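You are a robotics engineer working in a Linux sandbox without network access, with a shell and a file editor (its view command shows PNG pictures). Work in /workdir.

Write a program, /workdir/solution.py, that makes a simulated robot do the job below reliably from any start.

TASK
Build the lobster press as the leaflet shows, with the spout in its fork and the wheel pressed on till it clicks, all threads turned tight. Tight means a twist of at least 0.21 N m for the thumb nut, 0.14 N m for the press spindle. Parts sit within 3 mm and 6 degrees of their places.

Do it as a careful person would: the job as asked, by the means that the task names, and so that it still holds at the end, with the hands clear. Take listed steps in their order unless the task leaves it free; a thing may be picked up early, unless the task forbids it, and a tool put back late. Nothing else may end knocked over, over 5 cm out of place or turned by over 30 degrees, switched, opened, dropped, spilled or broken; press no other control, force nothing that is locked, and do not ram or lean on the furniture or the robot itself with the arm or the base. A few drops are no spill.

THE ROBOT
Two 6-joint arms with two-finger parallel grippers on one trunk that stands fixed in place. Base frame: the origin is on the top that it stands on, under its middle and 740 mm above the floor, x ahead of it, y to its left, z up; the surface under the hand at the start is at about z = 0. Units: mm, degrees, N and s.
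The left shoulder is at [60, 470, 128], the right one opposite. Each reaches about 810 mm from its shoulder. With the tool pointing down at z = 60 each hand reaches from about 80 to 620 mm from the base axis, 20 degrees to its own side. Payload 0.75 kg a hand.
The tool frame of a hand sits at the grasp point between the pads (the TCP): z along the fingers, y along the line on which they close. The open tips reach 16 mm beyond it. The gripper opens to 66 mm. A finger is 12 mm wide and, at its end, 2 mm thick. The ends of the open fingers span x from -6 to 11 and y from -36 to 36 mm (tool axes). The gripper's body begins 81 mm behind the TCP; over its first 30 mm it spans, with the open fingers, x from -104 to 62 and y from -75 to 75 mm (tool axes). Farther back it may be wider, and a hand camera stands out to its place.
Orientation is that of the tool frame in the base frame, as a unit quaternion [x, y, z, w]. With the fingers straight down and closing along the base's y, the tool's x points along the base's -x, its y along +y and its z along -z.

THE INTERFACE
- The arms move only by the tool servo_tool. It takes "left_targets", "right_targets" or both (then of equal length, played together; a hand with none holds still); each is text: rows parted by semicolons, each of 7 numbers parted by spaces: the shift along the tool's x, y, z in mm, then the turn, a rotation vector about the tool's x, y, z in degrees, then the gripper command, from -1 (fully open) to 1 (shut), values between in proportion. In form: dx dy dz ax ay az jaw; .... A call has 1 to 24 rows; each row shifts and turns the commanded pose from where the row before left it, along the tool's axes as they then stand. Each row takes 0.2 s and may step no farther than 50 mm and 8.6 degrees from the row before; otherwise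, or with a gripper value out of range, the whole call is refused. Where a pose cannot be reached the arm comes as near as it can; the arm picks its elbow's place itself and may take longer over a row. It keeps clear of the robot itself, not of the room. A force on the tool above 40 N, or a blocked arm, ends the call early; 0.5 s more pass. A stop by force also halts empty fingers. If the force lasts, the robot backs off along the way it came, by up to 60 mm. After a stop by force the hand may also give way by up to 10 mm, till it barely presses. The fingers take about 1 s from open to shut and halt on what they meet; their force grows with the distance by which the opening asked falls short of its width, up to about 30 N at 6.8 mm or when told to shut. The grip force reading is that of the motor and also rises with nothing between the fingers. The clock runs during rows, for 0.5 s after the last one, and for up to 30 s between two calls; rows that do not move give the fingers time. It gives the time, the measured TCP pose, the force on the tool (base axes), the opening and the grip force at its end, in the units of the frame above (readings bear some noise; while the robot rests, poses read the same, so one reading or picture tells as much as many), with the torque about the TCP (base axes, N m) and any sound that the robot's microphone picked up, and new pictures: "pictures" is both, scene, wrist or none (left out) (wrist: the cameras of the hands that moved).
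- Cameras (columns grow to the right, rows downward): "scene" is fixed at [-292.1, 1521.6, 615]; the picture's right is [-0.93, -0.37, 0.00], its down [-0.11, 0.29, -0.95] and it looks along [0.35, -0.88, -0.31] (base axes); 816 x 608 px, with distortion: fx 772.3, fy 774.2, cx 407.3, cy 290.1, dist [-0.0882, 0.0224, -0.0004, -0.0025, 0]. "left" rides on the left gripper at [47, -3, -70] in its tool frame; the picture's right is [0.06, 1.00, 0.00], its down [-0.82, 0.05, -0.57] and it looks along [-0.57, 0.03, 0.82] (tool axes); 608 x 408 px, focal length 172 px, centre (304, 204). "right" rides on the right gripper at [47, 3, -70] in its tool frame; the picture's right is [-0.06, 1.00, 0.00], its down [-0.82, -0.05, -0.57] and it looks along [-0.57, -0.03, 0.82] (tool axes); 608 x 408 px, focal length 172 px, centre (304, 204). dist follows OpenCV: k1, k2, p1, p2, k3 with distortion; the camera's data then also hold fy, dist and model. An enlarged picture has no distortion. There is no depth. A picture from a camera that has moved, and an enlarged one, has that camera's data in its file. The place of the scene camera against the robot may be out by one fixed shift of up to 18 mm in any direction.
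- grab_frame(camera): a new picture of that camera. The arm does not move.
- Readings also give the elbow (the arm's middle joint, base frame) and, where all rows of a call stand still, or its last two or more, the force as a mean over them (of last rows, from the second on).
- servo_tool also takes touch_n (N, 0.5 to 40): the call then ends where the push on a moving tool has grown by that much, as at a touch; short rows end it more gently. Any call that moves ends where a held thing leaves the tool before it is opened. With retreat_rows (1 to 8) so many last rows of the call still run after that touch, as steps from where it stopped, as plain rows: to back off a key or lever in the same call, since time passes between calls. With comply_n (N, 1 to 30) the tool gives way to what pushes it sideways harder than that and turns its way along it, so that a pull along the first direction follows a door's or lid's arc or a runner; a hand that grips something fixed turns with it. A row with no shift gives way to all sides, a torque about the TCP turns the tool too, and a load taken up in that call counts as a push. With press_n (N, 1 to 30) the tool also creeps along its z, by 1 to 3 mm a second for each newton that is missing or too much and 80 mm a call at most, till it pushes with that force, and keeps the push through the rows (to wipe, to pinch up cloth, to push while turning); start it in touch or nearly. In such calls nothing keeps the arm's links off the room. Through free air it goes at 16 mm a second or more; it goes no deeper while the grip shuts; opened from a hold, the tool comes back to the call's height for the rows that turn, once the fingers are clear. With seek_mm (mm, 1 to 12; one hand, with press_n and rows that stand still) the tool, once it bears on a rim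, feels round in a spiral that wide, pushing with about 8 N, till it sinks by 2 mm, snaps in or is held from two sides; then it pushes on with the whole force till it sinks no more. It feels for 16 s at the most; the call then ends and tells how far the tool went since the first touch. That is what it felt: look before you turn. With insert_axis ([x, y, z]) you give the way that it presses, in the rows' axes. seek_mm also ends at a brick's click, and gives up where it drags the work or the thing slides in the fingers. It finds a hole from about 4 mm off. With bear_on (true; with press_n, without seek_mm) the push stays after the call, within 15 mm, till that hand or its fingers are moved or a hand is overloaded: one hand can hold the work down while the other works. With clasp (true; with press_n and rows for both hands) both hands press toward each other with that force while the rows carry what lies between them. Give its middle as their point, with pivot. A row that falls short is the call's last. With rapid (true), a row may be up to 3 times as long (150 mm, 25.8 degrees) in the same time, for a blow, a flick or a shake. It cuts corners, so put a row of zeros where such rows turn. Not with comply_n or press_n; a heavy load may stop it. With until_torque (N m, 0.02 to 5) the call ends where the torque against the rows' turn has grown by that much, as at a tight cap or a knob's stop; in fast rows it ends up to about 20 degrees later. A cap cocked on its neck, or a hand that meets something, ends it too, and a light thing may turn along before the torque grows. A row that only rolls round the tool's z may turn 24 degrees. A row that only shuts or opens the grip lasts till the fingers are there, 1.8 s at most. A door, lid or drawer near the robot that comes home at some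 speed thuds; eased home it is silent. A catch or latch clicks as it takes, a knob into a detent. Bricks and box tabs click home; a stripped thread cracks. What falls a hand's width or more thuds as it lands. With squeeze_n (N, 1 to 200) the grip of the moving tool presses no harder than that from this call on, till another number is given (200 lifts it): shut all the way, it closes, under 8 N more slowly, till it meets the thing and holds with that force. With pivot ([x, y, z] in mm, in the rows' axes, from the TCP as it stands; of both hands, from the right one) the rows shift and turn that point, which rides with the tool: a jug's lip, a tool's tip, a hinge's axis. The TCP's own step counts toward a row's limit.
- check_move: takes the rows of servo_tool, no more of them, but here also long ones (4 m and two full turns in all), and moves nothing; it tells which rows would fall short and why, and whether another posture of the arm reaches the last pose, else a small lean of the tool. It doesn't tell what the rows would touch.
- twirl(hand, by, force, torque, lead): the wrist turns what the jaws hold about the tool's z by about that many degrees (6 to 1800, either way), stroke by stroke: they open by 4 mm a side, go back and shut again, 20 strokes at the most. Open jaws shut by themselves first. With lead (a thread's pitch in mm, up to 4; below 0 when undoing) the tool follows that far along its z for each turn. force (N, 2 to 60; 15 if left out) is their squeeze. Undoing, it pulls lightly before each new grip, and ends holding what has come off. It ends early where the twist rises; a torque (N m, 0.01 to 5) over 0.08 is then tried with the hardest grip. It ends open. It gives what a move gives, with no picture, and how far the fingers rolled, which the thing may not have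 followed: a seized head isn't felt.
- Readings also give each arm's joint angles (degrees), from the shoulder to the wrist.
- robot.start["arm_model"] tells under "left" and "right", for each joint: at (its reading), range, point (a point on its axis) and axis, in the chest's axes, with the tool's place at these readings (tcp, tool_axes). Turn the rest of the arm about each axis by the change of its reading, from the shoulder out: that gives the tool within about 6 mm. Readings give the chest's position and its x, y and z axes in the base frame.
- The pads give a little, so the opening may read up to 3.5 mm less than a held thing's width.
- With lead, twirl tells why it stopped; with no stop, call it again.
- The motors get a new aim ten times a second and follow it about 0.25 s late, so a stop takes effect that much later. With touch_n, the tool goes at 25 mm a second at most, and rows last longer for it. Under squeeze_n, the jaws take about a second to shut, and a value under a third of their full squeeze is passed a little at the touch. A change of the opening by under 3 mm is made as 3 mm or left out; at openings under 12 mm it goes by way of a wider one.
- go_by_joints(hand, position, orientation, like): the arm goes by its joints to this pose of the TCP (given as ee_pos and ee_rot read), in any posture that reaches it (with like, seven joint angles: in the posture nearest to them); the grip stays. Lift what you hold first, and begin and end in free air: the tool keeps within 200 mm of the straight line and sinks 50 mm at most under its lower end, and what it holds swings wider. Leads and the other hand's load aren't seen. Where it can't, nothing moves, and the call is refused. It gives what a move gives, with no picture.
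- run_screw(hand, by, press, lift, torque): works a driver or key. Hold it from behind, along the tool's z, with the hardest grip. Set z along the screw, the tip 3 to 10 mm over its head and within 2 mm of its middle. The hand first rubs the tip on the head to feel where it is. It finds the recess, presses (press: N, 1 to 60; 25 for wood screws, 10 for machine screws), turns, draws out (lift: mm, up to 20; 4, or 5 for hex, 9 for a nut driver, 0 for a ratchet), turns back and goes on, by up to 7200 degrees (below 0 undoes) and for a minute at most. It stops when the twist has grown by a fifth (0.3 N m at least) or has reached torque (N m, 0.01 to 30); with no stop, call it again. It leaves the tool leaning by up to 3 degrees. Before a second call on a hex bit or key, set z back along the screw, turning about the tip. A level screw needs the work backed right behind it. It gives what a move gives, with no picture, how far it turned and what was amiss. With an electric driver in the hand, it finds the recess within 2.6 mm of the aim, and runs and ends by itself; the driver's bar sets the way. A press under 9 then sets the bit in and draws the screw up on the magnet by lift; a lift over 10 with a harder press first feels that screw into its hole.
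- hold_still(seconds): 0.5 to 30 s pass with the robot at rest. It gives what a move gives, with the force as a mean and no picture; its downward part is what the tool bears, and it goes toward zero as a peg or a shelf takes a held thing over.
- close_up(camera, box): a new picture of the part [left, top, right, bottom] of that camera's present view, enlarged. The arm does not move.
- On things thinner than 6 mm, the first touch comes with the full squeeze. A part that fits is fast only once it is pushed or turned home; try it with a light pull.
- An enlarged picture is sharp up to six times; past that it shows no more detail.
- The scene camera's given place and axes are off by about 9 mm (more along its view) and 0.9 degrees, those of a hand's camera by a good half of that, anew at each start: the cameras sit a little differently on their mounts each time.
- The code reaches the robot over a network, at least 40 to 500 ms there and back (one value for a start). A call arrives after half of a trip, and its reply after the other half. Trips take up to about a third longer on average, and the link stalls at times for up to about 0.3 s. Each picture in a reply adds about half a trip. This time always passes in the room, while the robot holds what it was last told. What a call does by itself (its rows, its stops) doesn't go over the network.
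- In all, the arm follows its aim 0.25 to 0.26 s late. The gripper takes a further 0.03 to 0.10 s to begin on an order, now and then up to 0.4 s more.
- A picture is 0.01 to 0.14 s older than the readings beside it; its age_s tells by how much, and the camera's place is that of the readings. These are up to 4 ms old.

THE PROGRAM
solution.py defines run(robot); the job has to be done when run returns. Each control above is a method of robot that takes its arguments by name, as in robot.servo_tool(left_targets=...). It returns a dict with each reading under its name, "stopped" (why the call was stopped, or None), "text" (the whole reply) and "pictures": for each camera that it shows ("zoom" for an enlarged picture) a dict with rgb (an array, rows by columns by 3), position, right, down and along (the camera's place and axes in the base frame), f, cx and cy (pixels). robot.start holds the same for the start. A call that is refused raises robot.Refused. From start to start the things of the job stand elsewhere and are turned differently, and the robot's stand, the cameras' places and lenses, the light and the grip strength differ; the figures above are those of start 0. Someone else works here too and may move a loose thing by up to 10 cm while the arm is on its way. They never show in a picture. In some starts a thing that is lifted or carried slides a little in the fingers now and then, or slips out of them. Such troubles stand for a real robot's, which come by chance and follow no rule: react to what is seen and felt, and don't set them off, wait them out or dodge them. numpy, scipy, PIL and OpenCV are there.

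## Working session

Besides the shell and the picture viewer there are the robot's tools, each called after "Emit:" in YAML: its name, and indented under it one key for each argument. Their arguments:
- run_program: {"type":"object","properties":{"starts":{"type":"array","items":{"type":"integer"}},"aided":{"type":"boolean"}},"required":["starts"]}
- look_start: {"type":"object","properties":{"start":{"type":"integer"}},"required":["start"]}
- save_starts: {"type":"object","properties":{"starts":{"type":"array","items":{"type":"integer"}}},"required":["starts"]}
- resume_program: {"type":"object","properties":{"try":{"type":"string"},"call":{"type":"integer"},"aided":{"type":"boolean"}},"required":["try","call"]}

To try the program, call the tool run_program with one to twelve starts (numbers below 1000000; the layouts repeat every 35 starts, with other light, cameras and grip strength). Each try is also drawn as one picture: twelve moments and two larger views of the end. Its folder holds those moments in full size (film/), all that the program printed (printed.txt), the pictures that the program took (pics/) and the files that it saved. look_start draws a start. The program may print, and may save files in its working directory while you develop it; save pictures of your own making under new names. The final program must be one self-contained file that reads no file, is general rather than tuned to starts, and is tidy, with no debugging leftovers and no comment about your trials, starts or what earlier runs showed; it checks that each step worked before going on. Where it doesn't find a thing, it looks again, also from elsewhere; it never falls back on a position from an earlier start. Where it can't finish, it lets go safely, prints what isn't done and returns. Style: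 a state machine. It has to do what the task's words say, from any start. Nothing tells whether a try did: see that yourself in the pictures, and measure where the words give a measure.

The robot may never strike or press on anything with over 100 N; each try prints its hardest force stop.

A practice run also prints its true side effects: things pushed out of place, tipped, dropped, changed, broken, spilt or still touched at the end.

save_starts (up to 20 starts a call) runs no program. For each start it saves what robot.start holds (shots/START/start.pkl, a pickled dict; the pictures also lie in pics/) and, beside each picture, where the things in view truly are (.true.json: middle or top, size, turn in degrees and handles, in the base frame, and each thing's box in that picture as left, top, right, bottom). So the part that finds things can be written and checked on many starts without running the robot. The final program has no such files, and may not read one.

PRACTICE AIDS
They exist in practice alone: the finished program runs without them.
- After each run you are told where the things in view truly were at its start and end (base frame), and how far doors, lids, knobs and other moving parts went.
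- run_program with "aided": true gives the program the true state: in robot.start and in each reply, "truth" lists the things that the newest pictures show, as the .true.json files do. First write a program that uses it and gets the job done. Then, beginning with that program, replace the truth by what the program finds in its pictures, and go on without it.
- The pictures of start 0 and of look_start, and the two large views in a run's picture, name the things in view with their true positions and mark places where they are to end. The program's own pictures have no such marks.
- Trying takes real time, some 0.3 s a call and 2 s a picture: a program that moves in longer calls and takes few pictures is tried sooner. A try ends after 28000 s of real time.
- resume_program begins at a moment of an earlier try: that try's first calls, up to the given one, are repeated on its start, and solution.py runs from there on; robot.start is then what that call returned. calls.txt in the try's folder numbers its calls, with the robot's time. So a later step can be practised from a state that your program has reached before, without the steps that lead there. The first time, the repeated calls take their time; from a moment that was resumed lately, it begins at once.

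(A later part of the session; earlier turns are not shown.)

Emit:
run_program:
  starts: [71,73,74,76,77,80,81,82,84,85,86,88]

```text
start 71: the program ran to its end; ended at 1219 s after 588 calls; force stops 0; side effects: none; picture: runs/046_start71/film.png
truly, at the start (base frame, mm): press base middle [254.0, 79.0, 92.0], turned -26.0 degrees; juice pot middle [325.0, 395.0, 35.0], turned -90.0 degrees; shell basket middle [283.0, 276.0, 46.0], turned -18.0 degrees; plunger middle [451.0, 400.0, 25.0], turned -90.0 degrees; column middle [452.0, -110.0, 72.0], turned -93.0 degrees; column middle [448.0, -184.0, 72.0], turned -93.0 degrees; yoke middle [363.0, -181.0, 25.0], turned -93.0 degrees; thumb nut middle [299.0, -169.0, 18.0], turned -168.0 degrees; thumb nut middle [312.0, -87.0, 18.0], turned 153.0 degrees; press spindle middle [282.0, -322.0, 17.0], turned -90.0 degrees; hand wheel middle [437.0, 257.0, 19.0], turned 14.0 degrees; peg drainer middle [358.0, -180.0, 17.0], turned -93.0 degrees; pot tray middle [363.0, 340.0, 8.0], turned -90.0 degrees; lobster press leaflet middle [619.0, 37.0, 133.0], turned -91.0 degrees
truly, at the end (base frame, mm): press base middle [254.0, 79.0, 92.0], turned -26.0 degrees; juice pot middle [252.0, 76.0, 53.0], turned -26.0 degrees; shell basket middle [255.0, 78.0, 68.0], turned 0.0 degrees; plunger middle [255.0, 78.0, 111.0], turned -115.0 degrees; column middle [177.0, 116.0, 90.0], turned 15.0 degrees; column middle [331.0, 43.0, 90.0], turned -83.0 degrees; yoke middle [254.0, 79.0, 168.0], turned 154.0 degrees; thumb nut middle [331.0, 42.0, 185.0], turned 70.0 degrees; thumb nut middle [177.0, 115.0, 185.0], turned 19.0 degrees; press spindle middle [254.0, 79.0, 173.0], turned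 -65.0 degrees; hand wheel middle [254.0, 79.0, 213.0], turned 154.0 degrees; pot tray middle [363.0, 340.0, 8.0], turned -90.0 degrees; napkin middle [310.0, 641.0, 16.0], its own corners [[349.0, 653.0, 1.0], [399.0, 598.0, 15.0], [298.0, 469.0, 1.0], [214.0, 746.0, 1.0]], 37% lying open; peg drainer middle [359.0, -182.0, 17.0], turned -93.0 degrees
The press is built.

start 73: the program ran to its end; ended at 1178 s after 606 calls; force stops 0; side effects: none; picture: runs/046_start73/film.png
truly, at the start (base frame, mm): press base middle [346.0, 79.0, 92.0], turned -99.0 degrees; juice pot middle [325.0, 395.0, 35.0], turned -90.0 degrees; shell basket middle [309.0, 277.0, 46.0], turned 36.0 degrees; plunger middle [451.0, 400.0, 25.0], turned -90.0 degrees; column middle [448.0, -135.0, 72.0], turned -92.0 degrees; column middle [446.0, -210.0, 72.0], turned -92.0 degrees; yoke middle [361.0, -208.0, 25.0], turned -92.0 degrees; thumb nut middle [239.0, -138.0, 18.0], turned -148.0 degrees; thumb nut middle [302.0, -295.0, 18.0], turned 144.0 degrees; press spindle middle [292.0, -111.0, 19.0], turned -18.0 degrees; hand wheel middle [431.0, 282.0, 19.0], turned -90.0 degrees; peg drainer middle [356.0, -208.0, 17.0], turned -92.0 degrees; pot tray middle [363.0, 340.0, 8.0], turned -90.0 degrees; lobster press leaflet middle [631.0, 101.0, 133.0], turned -90.0 degrees
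truly, at the end (base frame, mm): press base middle [346.0, 79.0, 92.0], turned -99.0 degrees; juice pot middle [344.0, 79.0, 53.0], turned -98.0 degrees; shell basket middle [346.0, 79.0, 68.0], turned 70.0 degrees; plunger middle [346.0, 78.0, 111.0], turned 171.0 degrees; column middle [359.0, 162.0, 90.0], turned 59.0 degrees; column middle [333.0, -4.0, 90.0], turned -72.0 degrees; yoke middle [346.0, 78.0, 168.0], turned -99.0 degrees; thumb nut middle [359.0, 163.0, 185.0], turned -165.0 degrees; thumb nut middle [333.0, -5.0, 185.0], turned -120.0 degrees; press spindle middle [346.0, 78.0, 173.0], turned -51.0 degrees; hand wheel middle [346.0, 78.0, 213.0], turned 172.0 degrees; pot tray middle [362.0, 340.0, 8.0], turned -90.0 degrees; napkin middle [310.0, 641.0, 16.0], its own corners [[349.0, 653.0, 1.0], [399.0, 598.0, 15.0], [298.0, 469.0, 1.0], [214.0, 746.0, 1.0]], 37% lying open; peg drainer middle [355.0, -208.0, 17.0], turned -92.0 degrees
The press is built.

start 74: the program ran to its end; ended at 1268 s after 636 calls; force stops 0; side effects: none; picture: runs/046_start74/film.png
truly, at the start (base frame, mm): press base middle [249.0, 70.0, 92.0], turned -110.0 degrees; juice pot middle [325.0, 395.0, 35.0], turned -90.0 degrees; shell basket middle [293.0, 278.0, 46.0], turned -90.0 degrees; plunger middle [451.0, 400.0, 25.0], turned -90.0 degrees; column middle [448.0, -132.0, 72.0], turned -92.0 degrees; column middle [446.0, -207.0, 72.0], turned -92.0 degrees; yoke middle [361.0, -204.0, 25.0], turned -92.0 degrees; thumb nut middle [543.0, -179.0, 14.0], turned 68.0 degrees; thumb nut middle [239.0, -231.0, 18.0], turned -71.0 degrees; press spindle middle [314.0, -108.0, 19.0], turned -90.0 degrees; hand wheel middle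 [431.0, 282.0, 19.0], turned -90.0 degrees; peg drainer middle [356.0, -204.0, 17.0], turned -92.0 degrees; pot tray middle [363.0, 340.0, 8.0], turned -90.0 degrees; lobster press leaflet middle [627.0, 91.0, 133.0], turned -90.0 degrees
truly, at the end (base frame, mm): press base middle [249.0, 70.0, 92.0], turned -110.0 degrees; juice pot middle [247.0, 71.0, 53.0], turned -109.0 degrees; shell basket middle [251.0, 69.0, 68.0], turned -137.0 degrees; plunger middle [249.0, 70.0, 111.0], turned 155.0 degrees; column middle [279.0, 149.0, 90.0], turned -41.0 degrees; column middle [220.0, -9.0, 90.0], turned -63.0 degrees; yoke middle [249.0, 69.0, 168.0], turned 70.0 degrees; thumb nut middle [279.0, 150.0, 185.0], turned -25.0 degrees; thumb nut middle [219.0, -10.0, 185.0], turned 15.0 degrees; press spindle middle [249.0, 69.0, 173.0], turned -64.0 degrees; hand wheel middle [249.0, 69.0, 213.0], turned -170.0 degrees; pot tray middle [363.0, 339.0, 8.0], turned -90.0 degrees; napkin middle [310.0, 641.0, 16.0], its own corners [[349.0, 653.0, 1.0], [399.0, 598.0, 15.0], [298.0, 469.0, 1.0], [213.0, 746.0, 1.0]], 37% lying open; peg drainer middle [356.0, -204.0, 17.0], turned -92.0 degrees
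carry: a part slipped out of the left hand
take: the fingers missed the wheel
The press is built.

start 76: the program ran to its end; ended at 1312 s after 692 calls; force stops 0; side effects: none; picture: runs/046_start76/film.png
truly, at the start (base frame, mm): press base middle [285.0, 77.0, 92.0], turned -93.0 degrees; juice pot middle [325.0, 395.0, 35.0], turned -90.0 degrees; shell basket middle [293.0, 278.0, 46.0], turned -90.0 degrees; plunger middle [451.0, 400.0, 25.0], turned -90.0 degrees; column middle [453.0, -125.0, 72.0], turned -90.0 degrees; column middle [453.0, -200.0, 72.0], turned -90.0 degrees; yoke middle [279.0, -90.0, 24.0], turned 11.0 degrees; thumb nut middle [286.0, -188.0, 18.0], turned -13.0 degrees; thumb nut middle [331.0, -284.0, 18.0], turned -72.0 degrees; press spindle middle [479.0, -332.0, 17.0], turned -118.0 degrees; hand wheel middle [431.0, 282.0, 19.0], turned -90.0 degrees; peg drainer middle [363.0, -200.0, 17.0], turned -90.0 degrees; pot tray middle [363.0, 340.0, 8.0], turned -90.0 degrees; lobster press leaflet middle [620.0, 0.0, 133.0], turned -92.0 degrees
truly, at the end (base frame, mm): press base middle [285.0, 77.0, 92.0], turned -93.0 degrees; juice pot middle [283.0, 77.0, 53.0], turned -93.0 degrees; shell basket middle [286.0, 78.0, 68.0], turned 159.0 degrees; plunger middle [286.0, 77.0, 111.0], turned 178.0 degrees; column middle [290.0, 161.0, 90.0], turned -85.0 degrees; column middle [281.0, -8.0, 90.0], turned -48.0 degrees; yoke middle [285.0, 77.0, 168.0], turned -93.0 degrees; thumb nut middle [289.0, 162.0, 185.0], turned -169.0 degrees; thumb nut middle [281.0, -8.0, 185.0], turned 89.0 degrees; press spindle middle [285.0, 77.0, 173.0], turned -61.0 degrees; hand wheel middle [285.0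, 77.0, 213.0], turned 147.0 degrees; pot tray middle [363.0, 340.0, 8.0], turned -90.0 degrees; napkin middle [310.0, 641.0, 16.0], its own corners [[349.0, 653.0, 1.0], [399.0, 598.0, 15.0], [298.0, 469.0, 1.0], [214.0, 746.0, 1.0]], 37% lying open; peg drainer middle [363.0, -200.0, 17.0], turned -90.0 degrees
check: the basket does not show on its seat
take: the fingers missed the nut
The press is built.

start 77: the program ran to its end; ended at 1112 s after 626 calls; force stops 0; side effects: none; picture: runs/046_start77/film.png
truly, at the start (base frame, mm): press base middle [273.0, 43.0, 92.0], turned -179.0 degrees; juice pot middle [294.0, 329.0, 35.0], turned -80.0 degrees; shell basket middle [283.0, 208.0, 46.0], turned -80.0 degrees; plunger middle [417.0, 356.0, 25.0], turned -80.0 degrees; column middle [453.0, -125.0, 72.0], turned -90.0 degrees; column middle [453.0, -200.0, 72.0], turned -90.0 degrees; yoke middle [373.0, -328.0, 24.0], turned 108.0 degrees; thumb nut middle [308.0, -158.0, 18.0], turned -171.0 degrees; thumb nut middle [246.0, -167.0, 18.0], turned -167.0 degrees; press spindle middle [281.0, -302.0, 19.0], turned 17.0 degrees; hand wheel middle [418.0, 236.0, 19.0], turned -80.0 degrees; peg drainer middle [363.0, -200.0, 17.0], turned -90.0 degrees; pot tray middle [341.0, 282.0, 8.0], turned -80.0 degrees; lobster press leaflet middle [631.0, 12.0, 133.0], turned -91.0 degrees
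truly, at the end (base frame, mm): press base middle [273.0, 43.0, 92.0], turned -179.0 degrees; juice pot middle [273.0, 46.0, 53.0], turned -179.0 degrees; shell basket middle [273.0, 44.0, 68.0], turned -35.0 degrees; plunger middle [273.0, 43.0, 111.0], turned 100.0 degrees; column middle [188.0, 42.0, 90.0], turned 15.0 degrees; column middle [358.0, 45.0, 90.0], turned -76.0 degrees; yoke middle [274.0, 43.0, 168.0], turned -179.0 degrees; thumb nut middle [188.0, 41.0, 185.0], turned 132.0 degrees; thumb nut middle [358.0, 44.0, 185.0], turned -121.0 degrees; press spindle middle [274.0, 43.0, 173.0], turned -79.0 degrees; hand wheel middle [274.0, 43.0, 213.0], turned -179.0 degrees; pot tray middle [341.0, 281.0, 8.0], turned -80.0 degrees; napkin middle [310.0, 641.0, 16.0], its own corners [[349.0, 653.0, 1.0], [399.0, 598.0, 15.0], [298.0, 469.0, 1.0], [214.0, 746.0, 1.0]], 37% lying open; peg drainer middle [363.0, -200.0, 17.0], turned -90.0 degrees
The press is built.

start 80: the program ran to its end; ended at 1160 s after 637 calls; force stops 0; side effects: none; picture: runs/046_start80/film.png
truly, at the start (base frame, mm): press base middle [266.0, 97.0, 92.0], turned -12.0 degrees; juice pot middle [316.0, 392.0, 35.0], turned -86.0 degrees; shell basket middle [291.0, 273.0, 46.0], turned -86.0 degrees; plunger middle [441.0, 404.0, 25.0], turned -86.0 degrees; column middle [453.0, -125.0, 72.0], turned -90.0 degrees; column middle [453.0, -200.0, 72.0], turned -90.0 degrees; yoke middle [321.0, -194.0, 20.0], turned 3.0 degrees; thumb nut middle [318.0, -101.0, 18.0], turned -104.0 degrees; thumb nut middle [311.0, -284.0, 18.0], turned -59.0 degrees; press spindle middle [645.0, -249.0, 15.0], turned 0.0 degrees; hand wheel middle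 [460.0, 203.0, 16.0], turned 7.0 degrees; peg drainer middle [363.0, -200.0, 17.0], turned -90.0 degrees; pot tray middle [357.0, 339.0, 8.0], turned -86.0 degrees; lobster press leaflet middle [632.0, 105.0, 133.0], turned -89.0 degrees
truly, at the end (base frame, mm): press base middle [266.0, 97.0, 92.0], turned -12.0 degrees; juice pot middle [266.0, 94.0, 53.0], turned -14.0 degrees; shell basket middle [267.0, 97.0, 68.0], turned -53.0 degrees; plunger middle [267.0, 97.0, 111.0], turned -98.0 degrees; column middle [183.0, 116.0, 90.0], turned 19.0 degrees; column middle [350.0, 80.0, 90.0], turned -86.0 degrees; yoke middle [266.0, 98.0, 168.0], turned -13.0 degrees; thumb nut middle [183.0, 115.0, 185.0], turned -23.0 degrees; thumb nut middle [349.0, 79.0, 185.0], turned -172.0 degrees; press spindle middle [266.0, 98.0, 173.0], turned 103.0 degrees; hand wheel middle [266.0, 98.0, 213.0], turned -12.0 degrees; pot tray middle [357.0, 339.0, 8.0], turned -86.0 degrees; napkin middle [310.0, 641.0, 16.0], its own corners [[349.0, 653.0, 1.0], [399.0, 598.0, 15.0], [298.0, 469.0, 1.0], [214.0, 746.0, 1.0]], 37% lying open; peg drainer middle [363.0, -200.0, 17.0], turned -90.0 degrees
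The press is built.

start 81: the program ran to its end; ended at 1137 s after 628 calls; force stops 0; side effects: none; picture: runs/046_start81/film.png
truly, at the start (base frame, mm): press base middle [333.0, 65.0, 92.0], turned -137.0 degrees; juice pot middle [325.0, 395.0, 35.0], turned -90.0 degrees; shell basket middle [281.0, 263.0, 46.0], turned -37.0 degrees; plunger middle [451.0, 400.0, 25.0], turned -90.0 degrees; column middle [450.0, -125.0, 72.0], turned -89.0 degrees; column middle [452.0, -200.0, 72.0], turned -89.0 degrees; yoke middle [367.0, -202.0, 25.0], turned -89.0 degrees; thumb nut middle [313.0, -131.0, 18.0], turned -61.0 degrees; thumb nut middle [301.0, -284.0, 18.0], turned -135.0 degrees; press spindle middle [461.0, -248.0, 19.0], turned 174.0 degrees; hand wheel middle [451.0, 281.0, 19.0], turned -172.0 degrees; peg drainer middle [362.0, -202.0, 17.0], turned -89.0 degrees; pot tray middle [363.0, 340.0, 8.0], turned -90.0 degrees; lobster press leaflet middle [622.0, 65.0, 133.0], turned -89.0 degrees
truly, at the end (base frame, mm): press base middle [333.0, 65.0, 92.0], turned -137.0 degrees; juice pot middle [331.0, 68.0, 53.0], turned -136.0 degrees; shell basket middle [333.0, 65.0, 68.0], turned 48.0 degrees; plunger middle [331.0, 65.0, 111.0], turned 132.0 degrees; column middle [396.0, 123.0, 90.0], turned 34.0 degrees; column middle [271.0, 7.0, 90.0], turned -64.0 degrees; yoke middle [334.0, 66.0, 168.0], turned -137.0 degrees; thumb nut middle [395.0, 124.0, 185.0], turned 166.0 degrees; thumb nut middle [272.0, 7.0, 185.0], turned 120.0 degrees; press spindle middle [334.0, 66.0, 173.0], turned -47.0 degrees; hand wheel middle [334.0, 66.0, 213.0], turned 133.0 degrees; pot tray middle [363.0, 340.0, 8.0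], turned -90.0 degrees; napkin middle [310.0, 641.0, 16.0], its own corners [[349.0, 653.0, 1.0], [399.0, 598.0, 15.0], [298.0, 469.0, 1.0], [214.0, 746.0, 1.0]], 37% lying open; peg drainer middle [362.0, -202.0, 17.0], turned -89.0 degrees
The press is built.

start 82: the program ran to its end; ended at 1371 s after 597 calls; force stops 0; side effects: none; picture: runs/046_start82/film.png
truly, at the start (base frame, mm): press base middle [264.0, 85.0, 92.0], turned -157.0 degrees; juice pot middle [312.0, 389.0, 35.0], turned -88.0 degrees; shell basket middle [284.0, 270.0, 46.0], turned -88.0 degrees; plunger middle [438.0, 398.0, 25.0], turned -88.0 degrees; column middle [451.0, -103.0, 72.0], turned -91.0 degrees; column middle [450.0, -178.0, 72.0], turned -91.0 degrees; yoke middle [394.0, -317.0, 22.0], turned 143.0 degrees; thumb nut middle [300.0, -74.0, 18.0], turned 14.0 degrees; thumb nut middle [250.0, -265.0, 18.0], turned 99.0 degrees; press spindle middle [491.0, -42.0, 15.0], turned -27.0 degrees; hand wheel middle [422.0, 279.0, 19.0], turned -88.0 degrees; peg drainer middle [360.0, -177.0, 17.0], turned -91.0 degrees; pot tray middle [352.0, 335.0, 8.0], turned -88.0 degrees; lobster press leaflet middle [623.0, 70.0, 133.0], turned -90.0 degrees
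truly, at the end (base frame, mm): press base middle [264.0, 85.0, 92.0], turned -157.0 degrees; juice pot middle [263.0, 88.0, 53.0], turned -156.0 degrees; shell basket middle [263.0, 85.0, 68.0], turned 173.0 degrees; plunger middle [262.0, 86.0, 111.0], turned 116.0 degrees; column middle [186.0, 52.0, 90.0], turned 22.0 degrees; column middle [342.0, 119.0, 90.0], turned -90.0 degrees; yoke middle [264.0, 85.0, 168.0], turned 23.0 degrees; thumb nut middle [342.0, 118.0, 185.0], turned 8.0 degrees; thumb nut middle [186.0, 51.0, 185.0], turned -8.0 degrees; press spindle middle [264.0, 85.0, 173.0], turned 36.0 degrees; hand wheel middle [264.0, 85.0, 213.0], turned -36.0 degrees; pot tray middle [351.0, 335.0, 8.0], turned -88.0 degrees; napkin middle [310.0, 641.0, 16.0], its own corners [[349.0, 653.0, 1.0], [399.0, 598.0, 15.0], [298.0, 469.0, 1.0], [214.0, 746.0, 1.0]], 37% lying open; peg drainer middle [360.0, -177.0, 17.0], turned -91.0 degrees
The press is built.

start 84: the program ran to its end; ended at 1520 s after 717 calls; force stops 0; side effects: none; picture: runs/046_start84/film.png
truly, at the start (base frame, mm): press base middle [288.0, 79.0, 92.0], turned -88.0 degrees; juice pot middle [325.0, 395.0, 35.0], turned -90.0 degrees; shell basket middle [293.0, 278.0, 46.0], turned -90.0 degrees; plunger middle [451.0, 400.0, 25.0], turned -90.0 degrees; column middle [453.0, -125.0, 72.0], turned -90.0 degrees; column middle [453.0, -200.0, 72.0], turned -90.0 degrees; yoke middle [402.0, -221.0, 15.0], turned 89.0 degrees; thumb nut middle [245.0, -125.0, 18.0], turned -9.0 degrees; thumb nut middle [264.0, -203.0, 18.0], turned -91.0 degrees; press spindle middle [501.0, -341.0, 15.0], turned -43.0 degrees; hand wheel middle [440.0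, 243.0, 20.0], turned 117.0 degrees; peg drainer middle [363.0, -200.0, 17.0], turned -90.0 degrees; pot tray middle [363.0, 340.0, 8.0], turned -90.0 degrees; lobster press leaflet middle [624.0, 67.0, 133.0], turned -91.0 degrees
truly, at the end (base frame, mm): press base middle [288.0, 79.0, 92.0], turned -88.0 degrees; juice pot middle [286.0, 77.0, 53.0], turned -90.0 degrees; shell basket middle [290.0, 78.0, 68.0], turned -129.0 degrees; plunger middle [289.0, 79.0, 111.0], turned -178.0 degrees; column middle [285.0, 163.0, 90.0], turned -51.0 degrees; column middle [292.0, -6.0, 90.0], turned -58.0 degrees; yoke middle [288.0, 79.0, 168.0], turned 92.0 degrees; thumb nut middle [285.0, 163.0, 185.0], turned 46.0 degrees; thumb nut middle [291.0, -6.0, 185.0], turned 32.0 degrees; press spindle middle [288.0, 79.0, 173.0], turned 176.0 degrees; hand wheel middle [288.0, 79.0, 213.0], turned 92.0 degrees; pot tray middle [363.0, 340.0, 8.0], turned -90.0 degrees; napkin middle [310.0, 641.0, 16.0], its own corners [[349.0, 653.0, 1.0], [399.0, 598.0, 15.0], [298.0, 469.0, 1.0], [214.0, 746.0, 1.0]], 37% lying open; peg drainer middle [363.0, -200.0, 17.0], turned -90.0 degrees
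carry: the yoke does not come to rest on its seat
carry: the yoke does not come to rest on its seat
carry: a part slipped out of the left hand
The press is built.

start 85: the program ran to its end; ended at 1134 s after 617 calls; force stops 0; side effects: none; picture: runs/046_start85/film.png
truly, at the start (base frame, mm): press base middle [301.0, 87.0, 92.0], turned 19.0 degrees; juice pot middle [325.0, 395.0, 35.0], turned -90.0 degrees; shell basket middle [299.0, 261.0, 46.0], turned 48.0 degrees; plunger middle [451.0, 400.0, 25.0], turned -90.0 degrees; column middle [449.0, -120.0, 72.0], turned -91.0 degrees; column middle [447.0, -195.0, 72.0], turned -91.0 degrees; yoke middle [356.0, -227.0, 25.0], turned 76.0 degrees; thumb nut middle [253.0, -191.0, 18.0], turned -28.0 degrees; thumb nut middle [324.0, -92.0, 18.0], turned -1.0 degrees; press spindle middle [275.0, -133.0, 19.0], turned 54.0 degrees; hand wheel middle [431.0, 282.0, 19.0], turned -90.0 degrees; peg drainer middle [357.0, -193.0, 17.0], turned -91.0 degrees; lobster press leaflet middle [620.0, 3.0, 133.0], turned -89.0 degrees; pot tray middle [363.0, 340.0, 8.0], turned -90.0 degrees
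truly, at the end (base frame, mm): press base middle [301.0, 87.0, 92.0], turned 19.0 degrees; juice pot middle [303.0, 84.0, 53.0], turned 19.0 degrees; shell basket middle [302.0, 88.0, 68.0], turned 109.0 degrees; plunger middle [302.0, 87.0, 111.0], turned -74.0 degrees; column middle [382.0, 113.0, 90.0], turned -74.0 degrees; column middle [221.0, 60.0, 90.0], turned -3.0 degrees; yoke middle [302.0, 87.0, 168.0], turned 18.0 degrees; thumb nut middle [221.0, 59.0, 185.0], turned 15.0 degrees; thumb nut middle [382.0, 114.0, 185.0], turned 48.0 degrees; press spindle middle [302.0, 87.0, 173.0], turned -46.0 degrees; hand wheel middle [302.0, 87.0, 213.0], turned -11.0 degrees; pot tray middle [363.0, 339.0, 8.0], turned -90.0 degrees; napkin middle [310.0, 641.0, 16.0], its own corners [[349.0, 653.0, 1.0], [399.0, 598.0, 15.0], [298.0, 469.0, 1.0], [214.0, 746.0, 1.0]], 37% lying open; peg drainer middle [357.0, -193.0, 17.0], turned -91.0 degrees
carry: a part slipped out of the left hand
The press is built.

start 86: the program ran to its end; ended at 1310 s after 646 calls; force stops 0; side effects: none; picture: runs/046_start86/film.png
truly, at the start (base frame, mm): press base middle [367.0, 55.0, 92.0], turned -162.0 degrees; juice pot middle [323.0, 390.0, 35.0], turned -88.0 degrees; shell basket middle [295.0, 272.0, 46.0], turned -88.0 degrees; plunger middle [449.0, 399.0, 25.0], turned -88.0 degrees; column middle [464.0, -124.0, 72.0], turned -91.0 degrees; column middle [463.0, -199.0, 72.0], turned -91.0 degrees; yoke middle [378.0, -198.0, 25.0], turned -91.0 degrees; thumb nut middle [272.0, -178.0, 18.0], turned 82.0 degrees; thumb nut middle [297.0, -290.0, 18.0], turned 131.0 degrees; press spindle middle [261.0, -235.0, 19.0],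 turned -85.0 degrees; hand wheel middle [444.0, 244.0, 20.0], turned -111.0 degrees; peg drainer middle [373.0, -198.0, 17.0], turned -91.0 degrees; pot tray middle [363.0, 336.0, 8.0], turned -88.0 degrees; lobster press leaflet middle [631.0, 65.0, 133.0], turned -91.0 degrees
truly, at the end (base frame, mm): press base middle [367.0, 55.0, 92.0], turned -162.0 degrees; juice pot middle [366.0, 57.0, 53.0], turned -161.0 degrees; shell basket middle [367.0, 56.0, 68.0], turned -13.0 degrees; plunger middle [367.0, 57.0, 111.0], turned 9.0 degrees; column middle [448.0, 82.0, 90.0], turned 59.0 degrees; column middle [286.0, 29.0, 90.0], turned -76.0 degrees; yoke middle [367.0, 56.0, 168.0], turned -162.0 degrees; thumb nut middle [448.0, 82.0, 185.0], turned 146.0 degrees; thumb nut middle [286.0, 28.0, 185.0], turned -119.0 degrees; press spindle middle [367.0, 56.0, 173.0], turned -146.0 degrees; hand wheel middle [367.0, 56.0, 213.0], turned -72.0 degrees; pot tray middle [363.0, 336.0, 8.0], turned -88.0 degrees; napkin middle [310.0, 641.0, 16.0], its own corners [[349.0, 653.0, 1.0], [399.0, 598.0, 15.0], [298.0, 469.0, 1.0], [214.0, 746.0, 1.0]], 37% lying open; peg drainer middle [374.0, -197.0, 17.0], turned -91.0 degrees
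The press is built.

start 88: the program ran to its end; ended at 1183 s after 677 calls; force stops 0; side effects: none; picture: runs/046_start88/film.png
truly, at the start (base frame, mm): press base middle [340.0, 80.0, 92.0], turned -17.0 degrees; juice pot middle [309.0, 392.0, 35.0], turned -87.0 degrees; shell basket middle [283.0, 273.0, 46.0], turned -87.0 degrees; plunger middle [435.0, 403.0, 25.0], turned -87.0 degrees; column middle [453.0, -125.0, 72.0], turned -90.0 degrees; column middle [453.0, -200.0, 72.0], turned -90.0 degrees; yoke middle [368.0, -200.0, 25.0], turned -90.0 degrees; thumb nut middle [303.0, -93.0, 18.0], turned -56.0 degrees; thumb nut middle [301.0, -295.0, 18.0], turned 17.0 degrees; press spindle middle [467.0, -347.0, 15.0], turned -109.0 degrees; hand wheel middle [404.0, 271.0, 19.0], turned 123.0 degrees; peg drainer middle [363.0, -200.0, 17.0], turned -90.0 degrees; pot tray middle [350.0, 339.0, 8.0], turned -87.0 degrees; lobster press leaflet middle [624.0, 81.0, 133.0], turned -91.0 degrees
truly, at the end (base frame, mm): press base middle [340.0, 80.0, 92.0], turned -17.0 degrees; juice pot middle [339.0, 76.0, 53.0], turned -17.0 degrees; shell basket middle [340.0, 81.0, 68.0], turned -56.0 degrees; plunger middle [340.0, 79.0, 111.0], turned -103.0 degrees; column middle [422.0, 56.0, 90.0], turned -107.0 degrees; column middle [258.0, 105.0, 90.0], turned -2.0 degrees; yoke middle [340.0, 80.0, 168.0], turned -17.0 degrees; thumb nut middle [258.0, 104.0, 185.0], turned -84.0 degrees; thumb nut middle [421.0, 56.0, 185.0], turned 47.0 degrees; press spindle middle [340.0, 80.0, 173.0], turned -56.0 degrees; hand wheel middle [340.0, 80.0, 213.0], turned 73.0 degrees; pot tray middle [350.0, 339.0, 8.0],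 turned -87.0 degrees; napkin middle [310.0, 641.0, 16.0], its own corners [[349.0, 653.0, 1.0], [399.0, 598.0, 15.0], [298.0, 469.0, 1.0], [214.0, 746.0, 1.0]], 37% lying open; peg drainer middle [363.0, -199.0, 17.0], turned -90.0 degrees
take: the fingers missed the nut
carry: a part slipped out of the right hand
The press is built.
```

```bash
cd /workdir; md5sum solution.py old/final_12b.py; wc solution.py; ls runs | tail -30; grep -n "open(\|truth\|pickle\|np.load\|imwrite\|\.save(" solution.py | head
```

```text
a3e252e1e23e7c42a926f0750f8f6e60  solution.py
a3e252e1e23e7c42a926f0750f8f6e60  old/final_12b.py
  2436  15019 119366 solution.py
042_start54
042_start62
042_start63
042_start64
043_start47
044_start47
045_start70
045_start72
045_start75
045_start78
045_start79
045_start83
045_start87
045_start92
045_start96
045_start97
045_start98
045_start99
046_start71
046_start73
046_start74
046_start76
046_start77
046_start80
046_start81
046_start82
046_start84
046_start85
046_start86
046_start88
2108:    def open(self):
2131:        self.open()
2143:            self.open()
2185:        self.open()
```

```bash
cd /workdir; ls runs/046_start84 | head -20; cat runs/046_start84/printed.txt | head -80
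```

```text
calls.txt
film
film.png
pics
printed.txt
solution.py
carry: the yoke does not come to rest on its seat
carry: the yoke does not come to rest on its seat
carry: a part slipped out of the left hand
The press is built.
```

View /workdir/runs/046_start84/film.png

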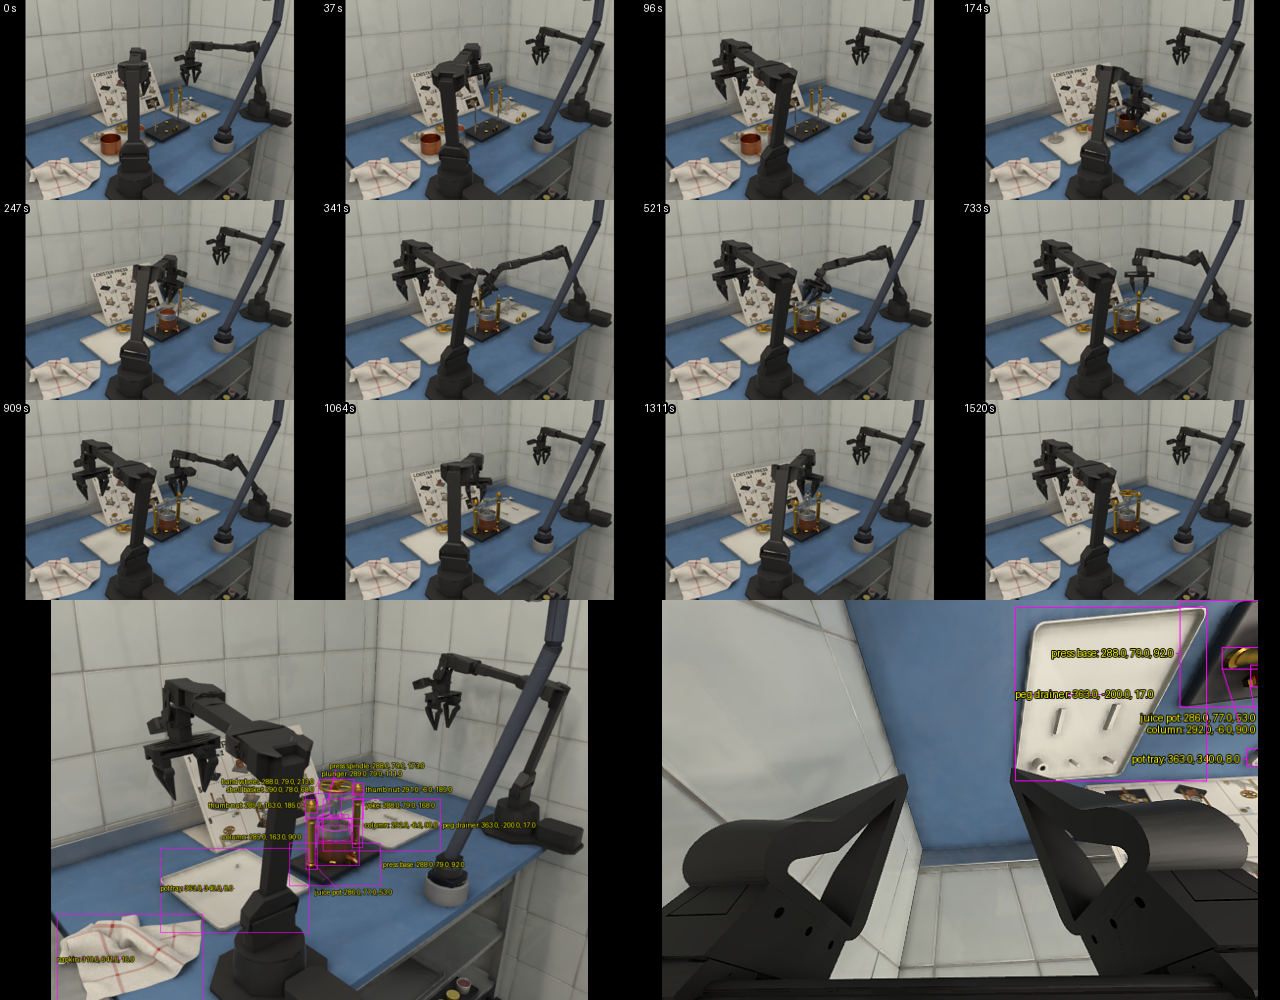

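```bash
cd /workdir; sed -n 1,330p solution.py
```

```text
"""Builds the lobster press: pot, basket, plunger, two columns, yoke, two thumb nuts, spindle and wheel.

The hands' cameras find the parts by fitting edge models of them. Each part is taken, seen again in the fingers,
lowered by touch, fastened and checked; a part that is moved or lost is searched for. `Job` is the state machine.
Units: mm, degrees, N and N m; joint angles in radians. Poses are 4 x 4 matrices, in the base frame unless told.
"""
import cv2
import numpy as np
from scipy.spatial import ConvexHull
from scipy.spatial.transform import Rotation

cv2.setNumThreads(1)
UP = np.array([0.0, 0.0, 1.0])


# ------------------------------------------------------------------ poses

def turn(v):
    """Rotation matrix of a rotation vector (radians)."""
    return cv2.Rodrigues(np.asarray(v, float))[0]


def turn_of(R):
    """Rotation vector (radians) of a rotation matrix."""
    return Rotation.from_matrix(R).as_rotvec()


def about(axis, degrees):
    return turn(unit(axis) * np.radians(degrees))


def unit(v):
    v = np.asarray(v, float)
    return v / np.maximum(np.linalg.norm(v, axis=-1, keepdims=True), 1e-12)


def pose(p=(0, 0, 0), R=None):
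    T = np.eye(4)
    T[:3, 3] = p
    if R is not None:
        T[:3, :3] = R
    return T


def upright(p, yaw=0.0):
    return pose(p, about(UP, yaw))


def inverse(T):
    return pose(-T[:3, :3].T @ T[:3, 3], T[:3, :3].T)


def apply(T, points):
    return np.asarray(points, float) @ T[:3, :3].T + T[:3, 3]


def shifted(T, shift):
    return pose(T[:3, 3] + shift, T[:3, :3])


def lifted(T, height):
    return pose(UP * height) @ T


def backed(T, distance):
    return T @ pose((0, 0, -distance))


def pivoted(T, point, R):
    return pose(point - R @ point, R) @ T


def nudged(T, d):
    """T shifted by d[:3] and turned about its own origin by d[3:], both in the outer axes."""
    return pose(T[:3, 3] + d[:3], turn(d[3:]) @ T[:3, :3])


def gap(A, B):
    """The nudge that takes pose A to pose B."""
    return np.r_[B[:3, 3] - A[:3, 3], turn_of(B[:3, :3] @ A[:3, :3].T)]


def apart(A, B):
    """How far two poses differ, in mm and in degrees."""
    d = gap(A, B)
    return float(np.linalg.norm(d[:3])), float(np.degrees(np.linalg.norm(d[3:])))


def heading(v):
    return float(np.degrees(np.arctan2(v[1], v[0])))


def level(degrees):
    return np.array([np.cos(np.radians(degrees)), np.sin(np.radians(degrees)), 0.0])


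def wrap(degrees):
    return (degrees + 180.0) % 360.0 - 180.0


def angle(a, b):
    return float(np.degrees(np.arccos(np.clip(unit(a) @ unit(b), -1, 1))))


def facing(yaw, lean=0.0):
    """Tool axes with the fingers down, leaning toward yaw, and the camera looking that way."""
    z = level(yaw) * np.sin(np.radians(lean)) - UP * np.cos(np.radians(lean))
    y = np.cross(UP, level(yaw))
    return np.column_stack([np.cross(y, z), y, z])


# ------------------------------------------------------------------ shapes

class Lathe:
    """A turned body. Its profile runs anticlockwise in (radius, height); a third entry marks a sharp ring."""

    def __init__(self, profile, frame=None, step=4.0, outline=True):
        self.frame = np.eye(4) if frame is None else frame
        self.back = inverse(self.frame)
        rz = np.array([p[:2] for p in profile], float)
        self.a, self.d = rz[:-1], np.diff(rz, axis=0)
        out = unit(self.d[:, ::-1] * [1, -1])
        rings = []
        for i, p in enumerate(profile):
            if len(p) > 2:
                count = int(np.clip(2 * np.pi * p[0] / step + 0.37, 14, 60))
                normal = unit(out[max(i - 1, 0)] + out[min(i, len(out) - 1)])
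                rings += [(p[0], p[1], *normal, 2 * np.pi * k / count) for k in range(count)]
        r, z, nr, nz, phi = np.array(rings).reshape(-1, 5).T
        c, s = np.cos(phi), np.sin(phi)
        self.ring = (np.c_[r * c, r * s, z], np.c_[-s, c, 0 * c], np.c_[nr * c, nr * s, nz])
        limbs = []
        for a, d, n in zip(self.a, self.d, out):
            length = np.linalg.norm(d)
            if outline and n[0] > 0.25 and length > 1.4:
                count = int(np.clip(length / step * 1.5 + 0.63, 1, 30))
                limbs += [(*(a + d * (k + 0.5) / count), *n, side) for k in range(count) for side in (-1, 1)]
        self.limbs = np.array(limbs).reshape(-1, 5).T

    def edges(self, eye):
        """Edge points as seen from the eye, fewer where foreshortened: place, normal of the plane of sight, and
        outward normal."""
        e = apply(self.back, eye)
        r, z, nr, nz, side = self.limbs
        cosine = (nr * r + nz * (z - e[2])) / (nr * max(np.hypot(e[0], e[1]), 1e-6))
        phi = np.arctan2(e[1], e[0]) + side * np.arccos(np.clip(cosine, -1, 1))
        c, s = np.cos(phi), np.sin(phi)
        limb, normal = np.c_[r * c, r * s, z], np.c_[nr * c, nr * s, nz]
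        spacing = np.linalg.norm(np.cross(np.c_[-nz * c, -nz * s, nr], unit(limb - e)), axis=1)
        kept = (np.abs(cosine) < 1) & (np.arange(len(r)) // 2 * 0.618 % 1 < 1.1 * spacing)
        points, tangents, outward = self.ring
        sight = np.vstack([unit(np.cross(points - e, tangents)), normal[kept]])
        outward, R = np.vstack([outward, normal[kept]]), self.frame[:3, :3]
        return apply(self.frame, np.vstack([points, limb[kept]])), sight @ R.T, outward @ R.T

    def hides(self, points, eye):
        """Which points this body hides from the eye."""
        p, e = apply(self.back, points), apply(self.back, eye)
        v = e - p
        tall = np.abs(self.d[:, 1]) > 1e-9
        hidden = np.zeros(len(p), bool)
        with np.errstate(all="ignore"):
            a, d = self.a[~tall], self.d[~tall]
            t = (a[:, 1] - p[:, 2:]) / v[:, 2:]
            s = (np.hypot(p[:, :1] + t * v[:, :1], p[:, 1:2] + t * v[:, 1:2]) - a[:, 0]) / d[:, 0]
            hidden |= ((t > 0) & (t < 1) & (s >= 0) & (s <= 1)).any(1)
            a, d = self.a[tall], self.d[tall]
            slope = d[:, 0] / d[:, 1]
            r0, r1 = a[:, 0] + slope * (p[:, 2:] - a[:, 1]), slope * v[:, 2:]
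            A = (v[:, :2] ** 2).sum(1)[:, None] - r1 * r1
            B = (v[:, :2] * p[:, :2]).sum(1)[:, None] - r0 * r1
            root = np.sqrt(B * B - A * ((p[:, :2] ** 2).sum(1)[:, None] - r0 * r0))
            for t in ((-B - root) / A, (-B + root) / A):
                s = (p[:, 2:] + t * v[:, 2:] - a[:, 1]) / d[:, 1]
                hidden |= ((t > 0) & (t < 1) & (s >= 0) & (s <= 1)).any(1)
        return hidden


class Block:
    """A convex body given by its corners, grown by `rounding`. `keep` picks the edges that show well."""

    def __init__(self, corners, frame=None, step=4.0, keep=None, margin=1.0, rounding=0.0):
        self.points = apply(np.eye(4) if frame is None else frame, corners)
        self.rounding = rounding
        hull = ConvexHull(self.points)
        planes = hull.equations
        found = {}
        for i, (face, neighbours) in enumerate(zip(hull.simplices, hull.neighbors)):
            for k, j in enumerate(neighbours):
                if j > i and planes[i, :3] @ planes[j, :3] < 0.97:
                    found[tuple(sorted(np.delete(face, k)))] = np.r_[planes[i, :3], planes[j, :3]]
        rows = []
        for (i, j), faces in sorted(found.items()):
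            a, b = self.points[i], self.points[j]
            length, along = np.linalg.norm(b - a) - 2 * margin, unit(b - a)
            count = int(np.clip(length / step + 0.63, 0, 40)) if keep is None or keep(along) else 0
            rows += [np.r_[a + along * (margin + length * (k + 0.5) / count), along, faces] for k in range(count)]
        self.creases = np.hsplit(np.array(rows).reshape(-1, 12), 4)
        planes = np.unique(planes.round(6), axis=0)
        self.normals, self.offsets = planes[:, :3], planes[:, 3] - 0.4 * rounding

    def edges(self, eye):
        points, tangents, one, other = self.creases
        sight, outward = unit(np.cross(points - eye, tangents)), unit(one + other)
        if self.rounding:
            rim = (one * (points - eye)).sum(1) * (other * (points - eye)).sum(1) < 0
            sight = sight * np.sign((sight * outward).sum(1))[:, None]
            points = points + np.where(rim[:, None], self.rounding * sight, -outward)
        return points, sight, outward

    def hides(self, points, eye):
        start = points @ self.normals.T + self.offsets
        rate = (eye @ self.normals.T + self.offsets) - start
        rate = np.where(np.abs(rate) < 1e-9, 1e-9, rate)
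        t = -start / rate
        return np.where(rate < 0, t, 0).max(1).clip(0) < np.where(rate > 0, t, 1).min(1).clip(None, 1)


class Torus(Lathe):
    def __init__(self, radius, tube, height):
        ring = np.linspace(0, 2 * np.pi, 13)
        super().__init__(list(zip(radius + tube * np.cos(ring), height + tube * np.sin(ring))), outline=False)
        phi = np.repeat(np.arange(48) * np.pi / 24, 2)
        self.tube, self.side = tube, np.tile([1, -1], 48)[:, None]
        self.core = np.c_[radius * np.cos(phi), radius * np.sin(phi), np.full(96, height)]
        self.tangents = np.c_[-np.sin(phi), np.cos(phi), np.zeros(96)]

    def edges(self, eye):
        normals = unit(np.cross(self.core - eye, self.tangents)) * self.side
        return self.core + self.tube * normals, normals, normals


class Dome(Lathe):
    """The upper half of an ellipsoid that stands at a height."""

    def __init__(self, radius, rise, height):
        arc = np.linspace(0, np.pi / 2, 10)
        super().__init__(list(zip(0.98 * radius * np.cos(arc), height + 0.98 * rise * np.sin(arc))), outline=False)
        self.axes, self.centre = np.array([radius, radius, rise]), height * UP

    def edges(self, eye):
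        e = (eye - self.centre) / self.axes
        u = unit(np.cross(e, UP) + 1e-9)
        phi = np.arange(36)[:, None] * np.pi / 18
        rim = e / (e @ e) + np.sqrt(max(1 - 1 / (e @ e), 0)) * (np.cos(phi) * u + np.sin(phi) * np.cross(unit(e), u))
        normals = unit(rim / self.axes)
        return self.centre + rim * self.axes, normals, normals


class Wire:
    """Bare edges that hide nothing; each has its two ends, its outward normal and its number of points."""

    def __init__(self, lines):
        rows = [np.r_[a + (b - a) * (k + 0.5) / count, unit(b - a), out]
                for a, b, out, count in lines for k in range(count)]
        self.points, self.tangents, self.outward = np.hsplit(np.array(rows), 3)

    def edges(self, eye):
        return self.points, unit(np.cross(self.points - eye, self.tangents)), self.outward

    def hides(self, points, eye):
        return np.zeros(len(points), bool)


def box(x, y, z):
    return [(a, b, c) for a in x for b in y for c in z]


def around(point, x, y, z=0.0):
    """The corners of a box with these half sizes."""
    return point + np.array(box((-x, x), (-y, y), (-z, z)))


class Model:
    """A thing made of several bodies, in its own frame, and a ball (centre and radius) that holds it."""

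    def __init__(self, *shapes, ball=(np.zeros(3), np.inf)):
        self.shapes, self.ball = shapes, ball

    def all_edges(self, eye):
        parts = [s.edges(eye) for s in self.shapes]
        return tuple(np.vstack([p[k] for p in parts]) for k in range(3))

    def hides(self, points, eye):
        hidden = np.zeros(len(points), bool)
        near = np.linalg.norm(np.cross(unit(points - eye), self.ball[0] - eye), axis=1) < self.ball[1]
        for s in self.shapes:
            doubtful = near & ~hidden
            if doubtful.any():
                hidden[doubtful] = s.hides(points[doubtful], eye)
        return hidden


# ------------------------------------------------------------------ pictures

class View:
    """A picture with the pose of its camera (x right, y down, z along the view)."""

    def __init__(self, picture, camera):
        self.rgb = np.asarray(picture["rgb"])
        self.f, self.centre = float(picture["f"]), np.array([picture["cx"], picture["cy"]], float) - 0.5
        self.size = np.array(self.rgb.shape[1::-1])
        self.camera = camera
        self.screens, self.explained = [], np.zeros(self.rgb.shape[:2], bool)
        self.tone = cv2.GaussianBlur(np.log(self.rgb.astype(np.float32) + 25.0), (0, 0), 0.8)

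    @property
    def eye(self):
        return self.camera[:3, 3]

    def local(self, points):
        return (np.asarray(points, float) - self.eye) @ self.camera[:3, :3]

    def pixels(self, points):
        c = self.local(points)
        return self.centre + self.f * c[..., :2] / np.maximum(c[..., 2:], 1e-3)

    def inside(self, pixels, margin=0):
        return ((pixels > margin) & (pixels < self.size - 1 - margin)).all(-1)

    def rays(self, pixels):
        d = (np.asarray(pixels, float) - self.centre) / self.f
        return np.concatenate([d, np.ones_like(d[..., :1])], -1) @ self.camera[:3, :3].T

    def outline(self, model, T, others=(), whole=False):
        """The model's visible edge points: index, place, pixel and normal; `whole` ignores the frame and fingers."""
        eye = apply(inverse(T), self.eye)
        points, sight, outward = model.all_edges(eye)
        world = apply(T, points)
        pixels = self.pixels(world)
```

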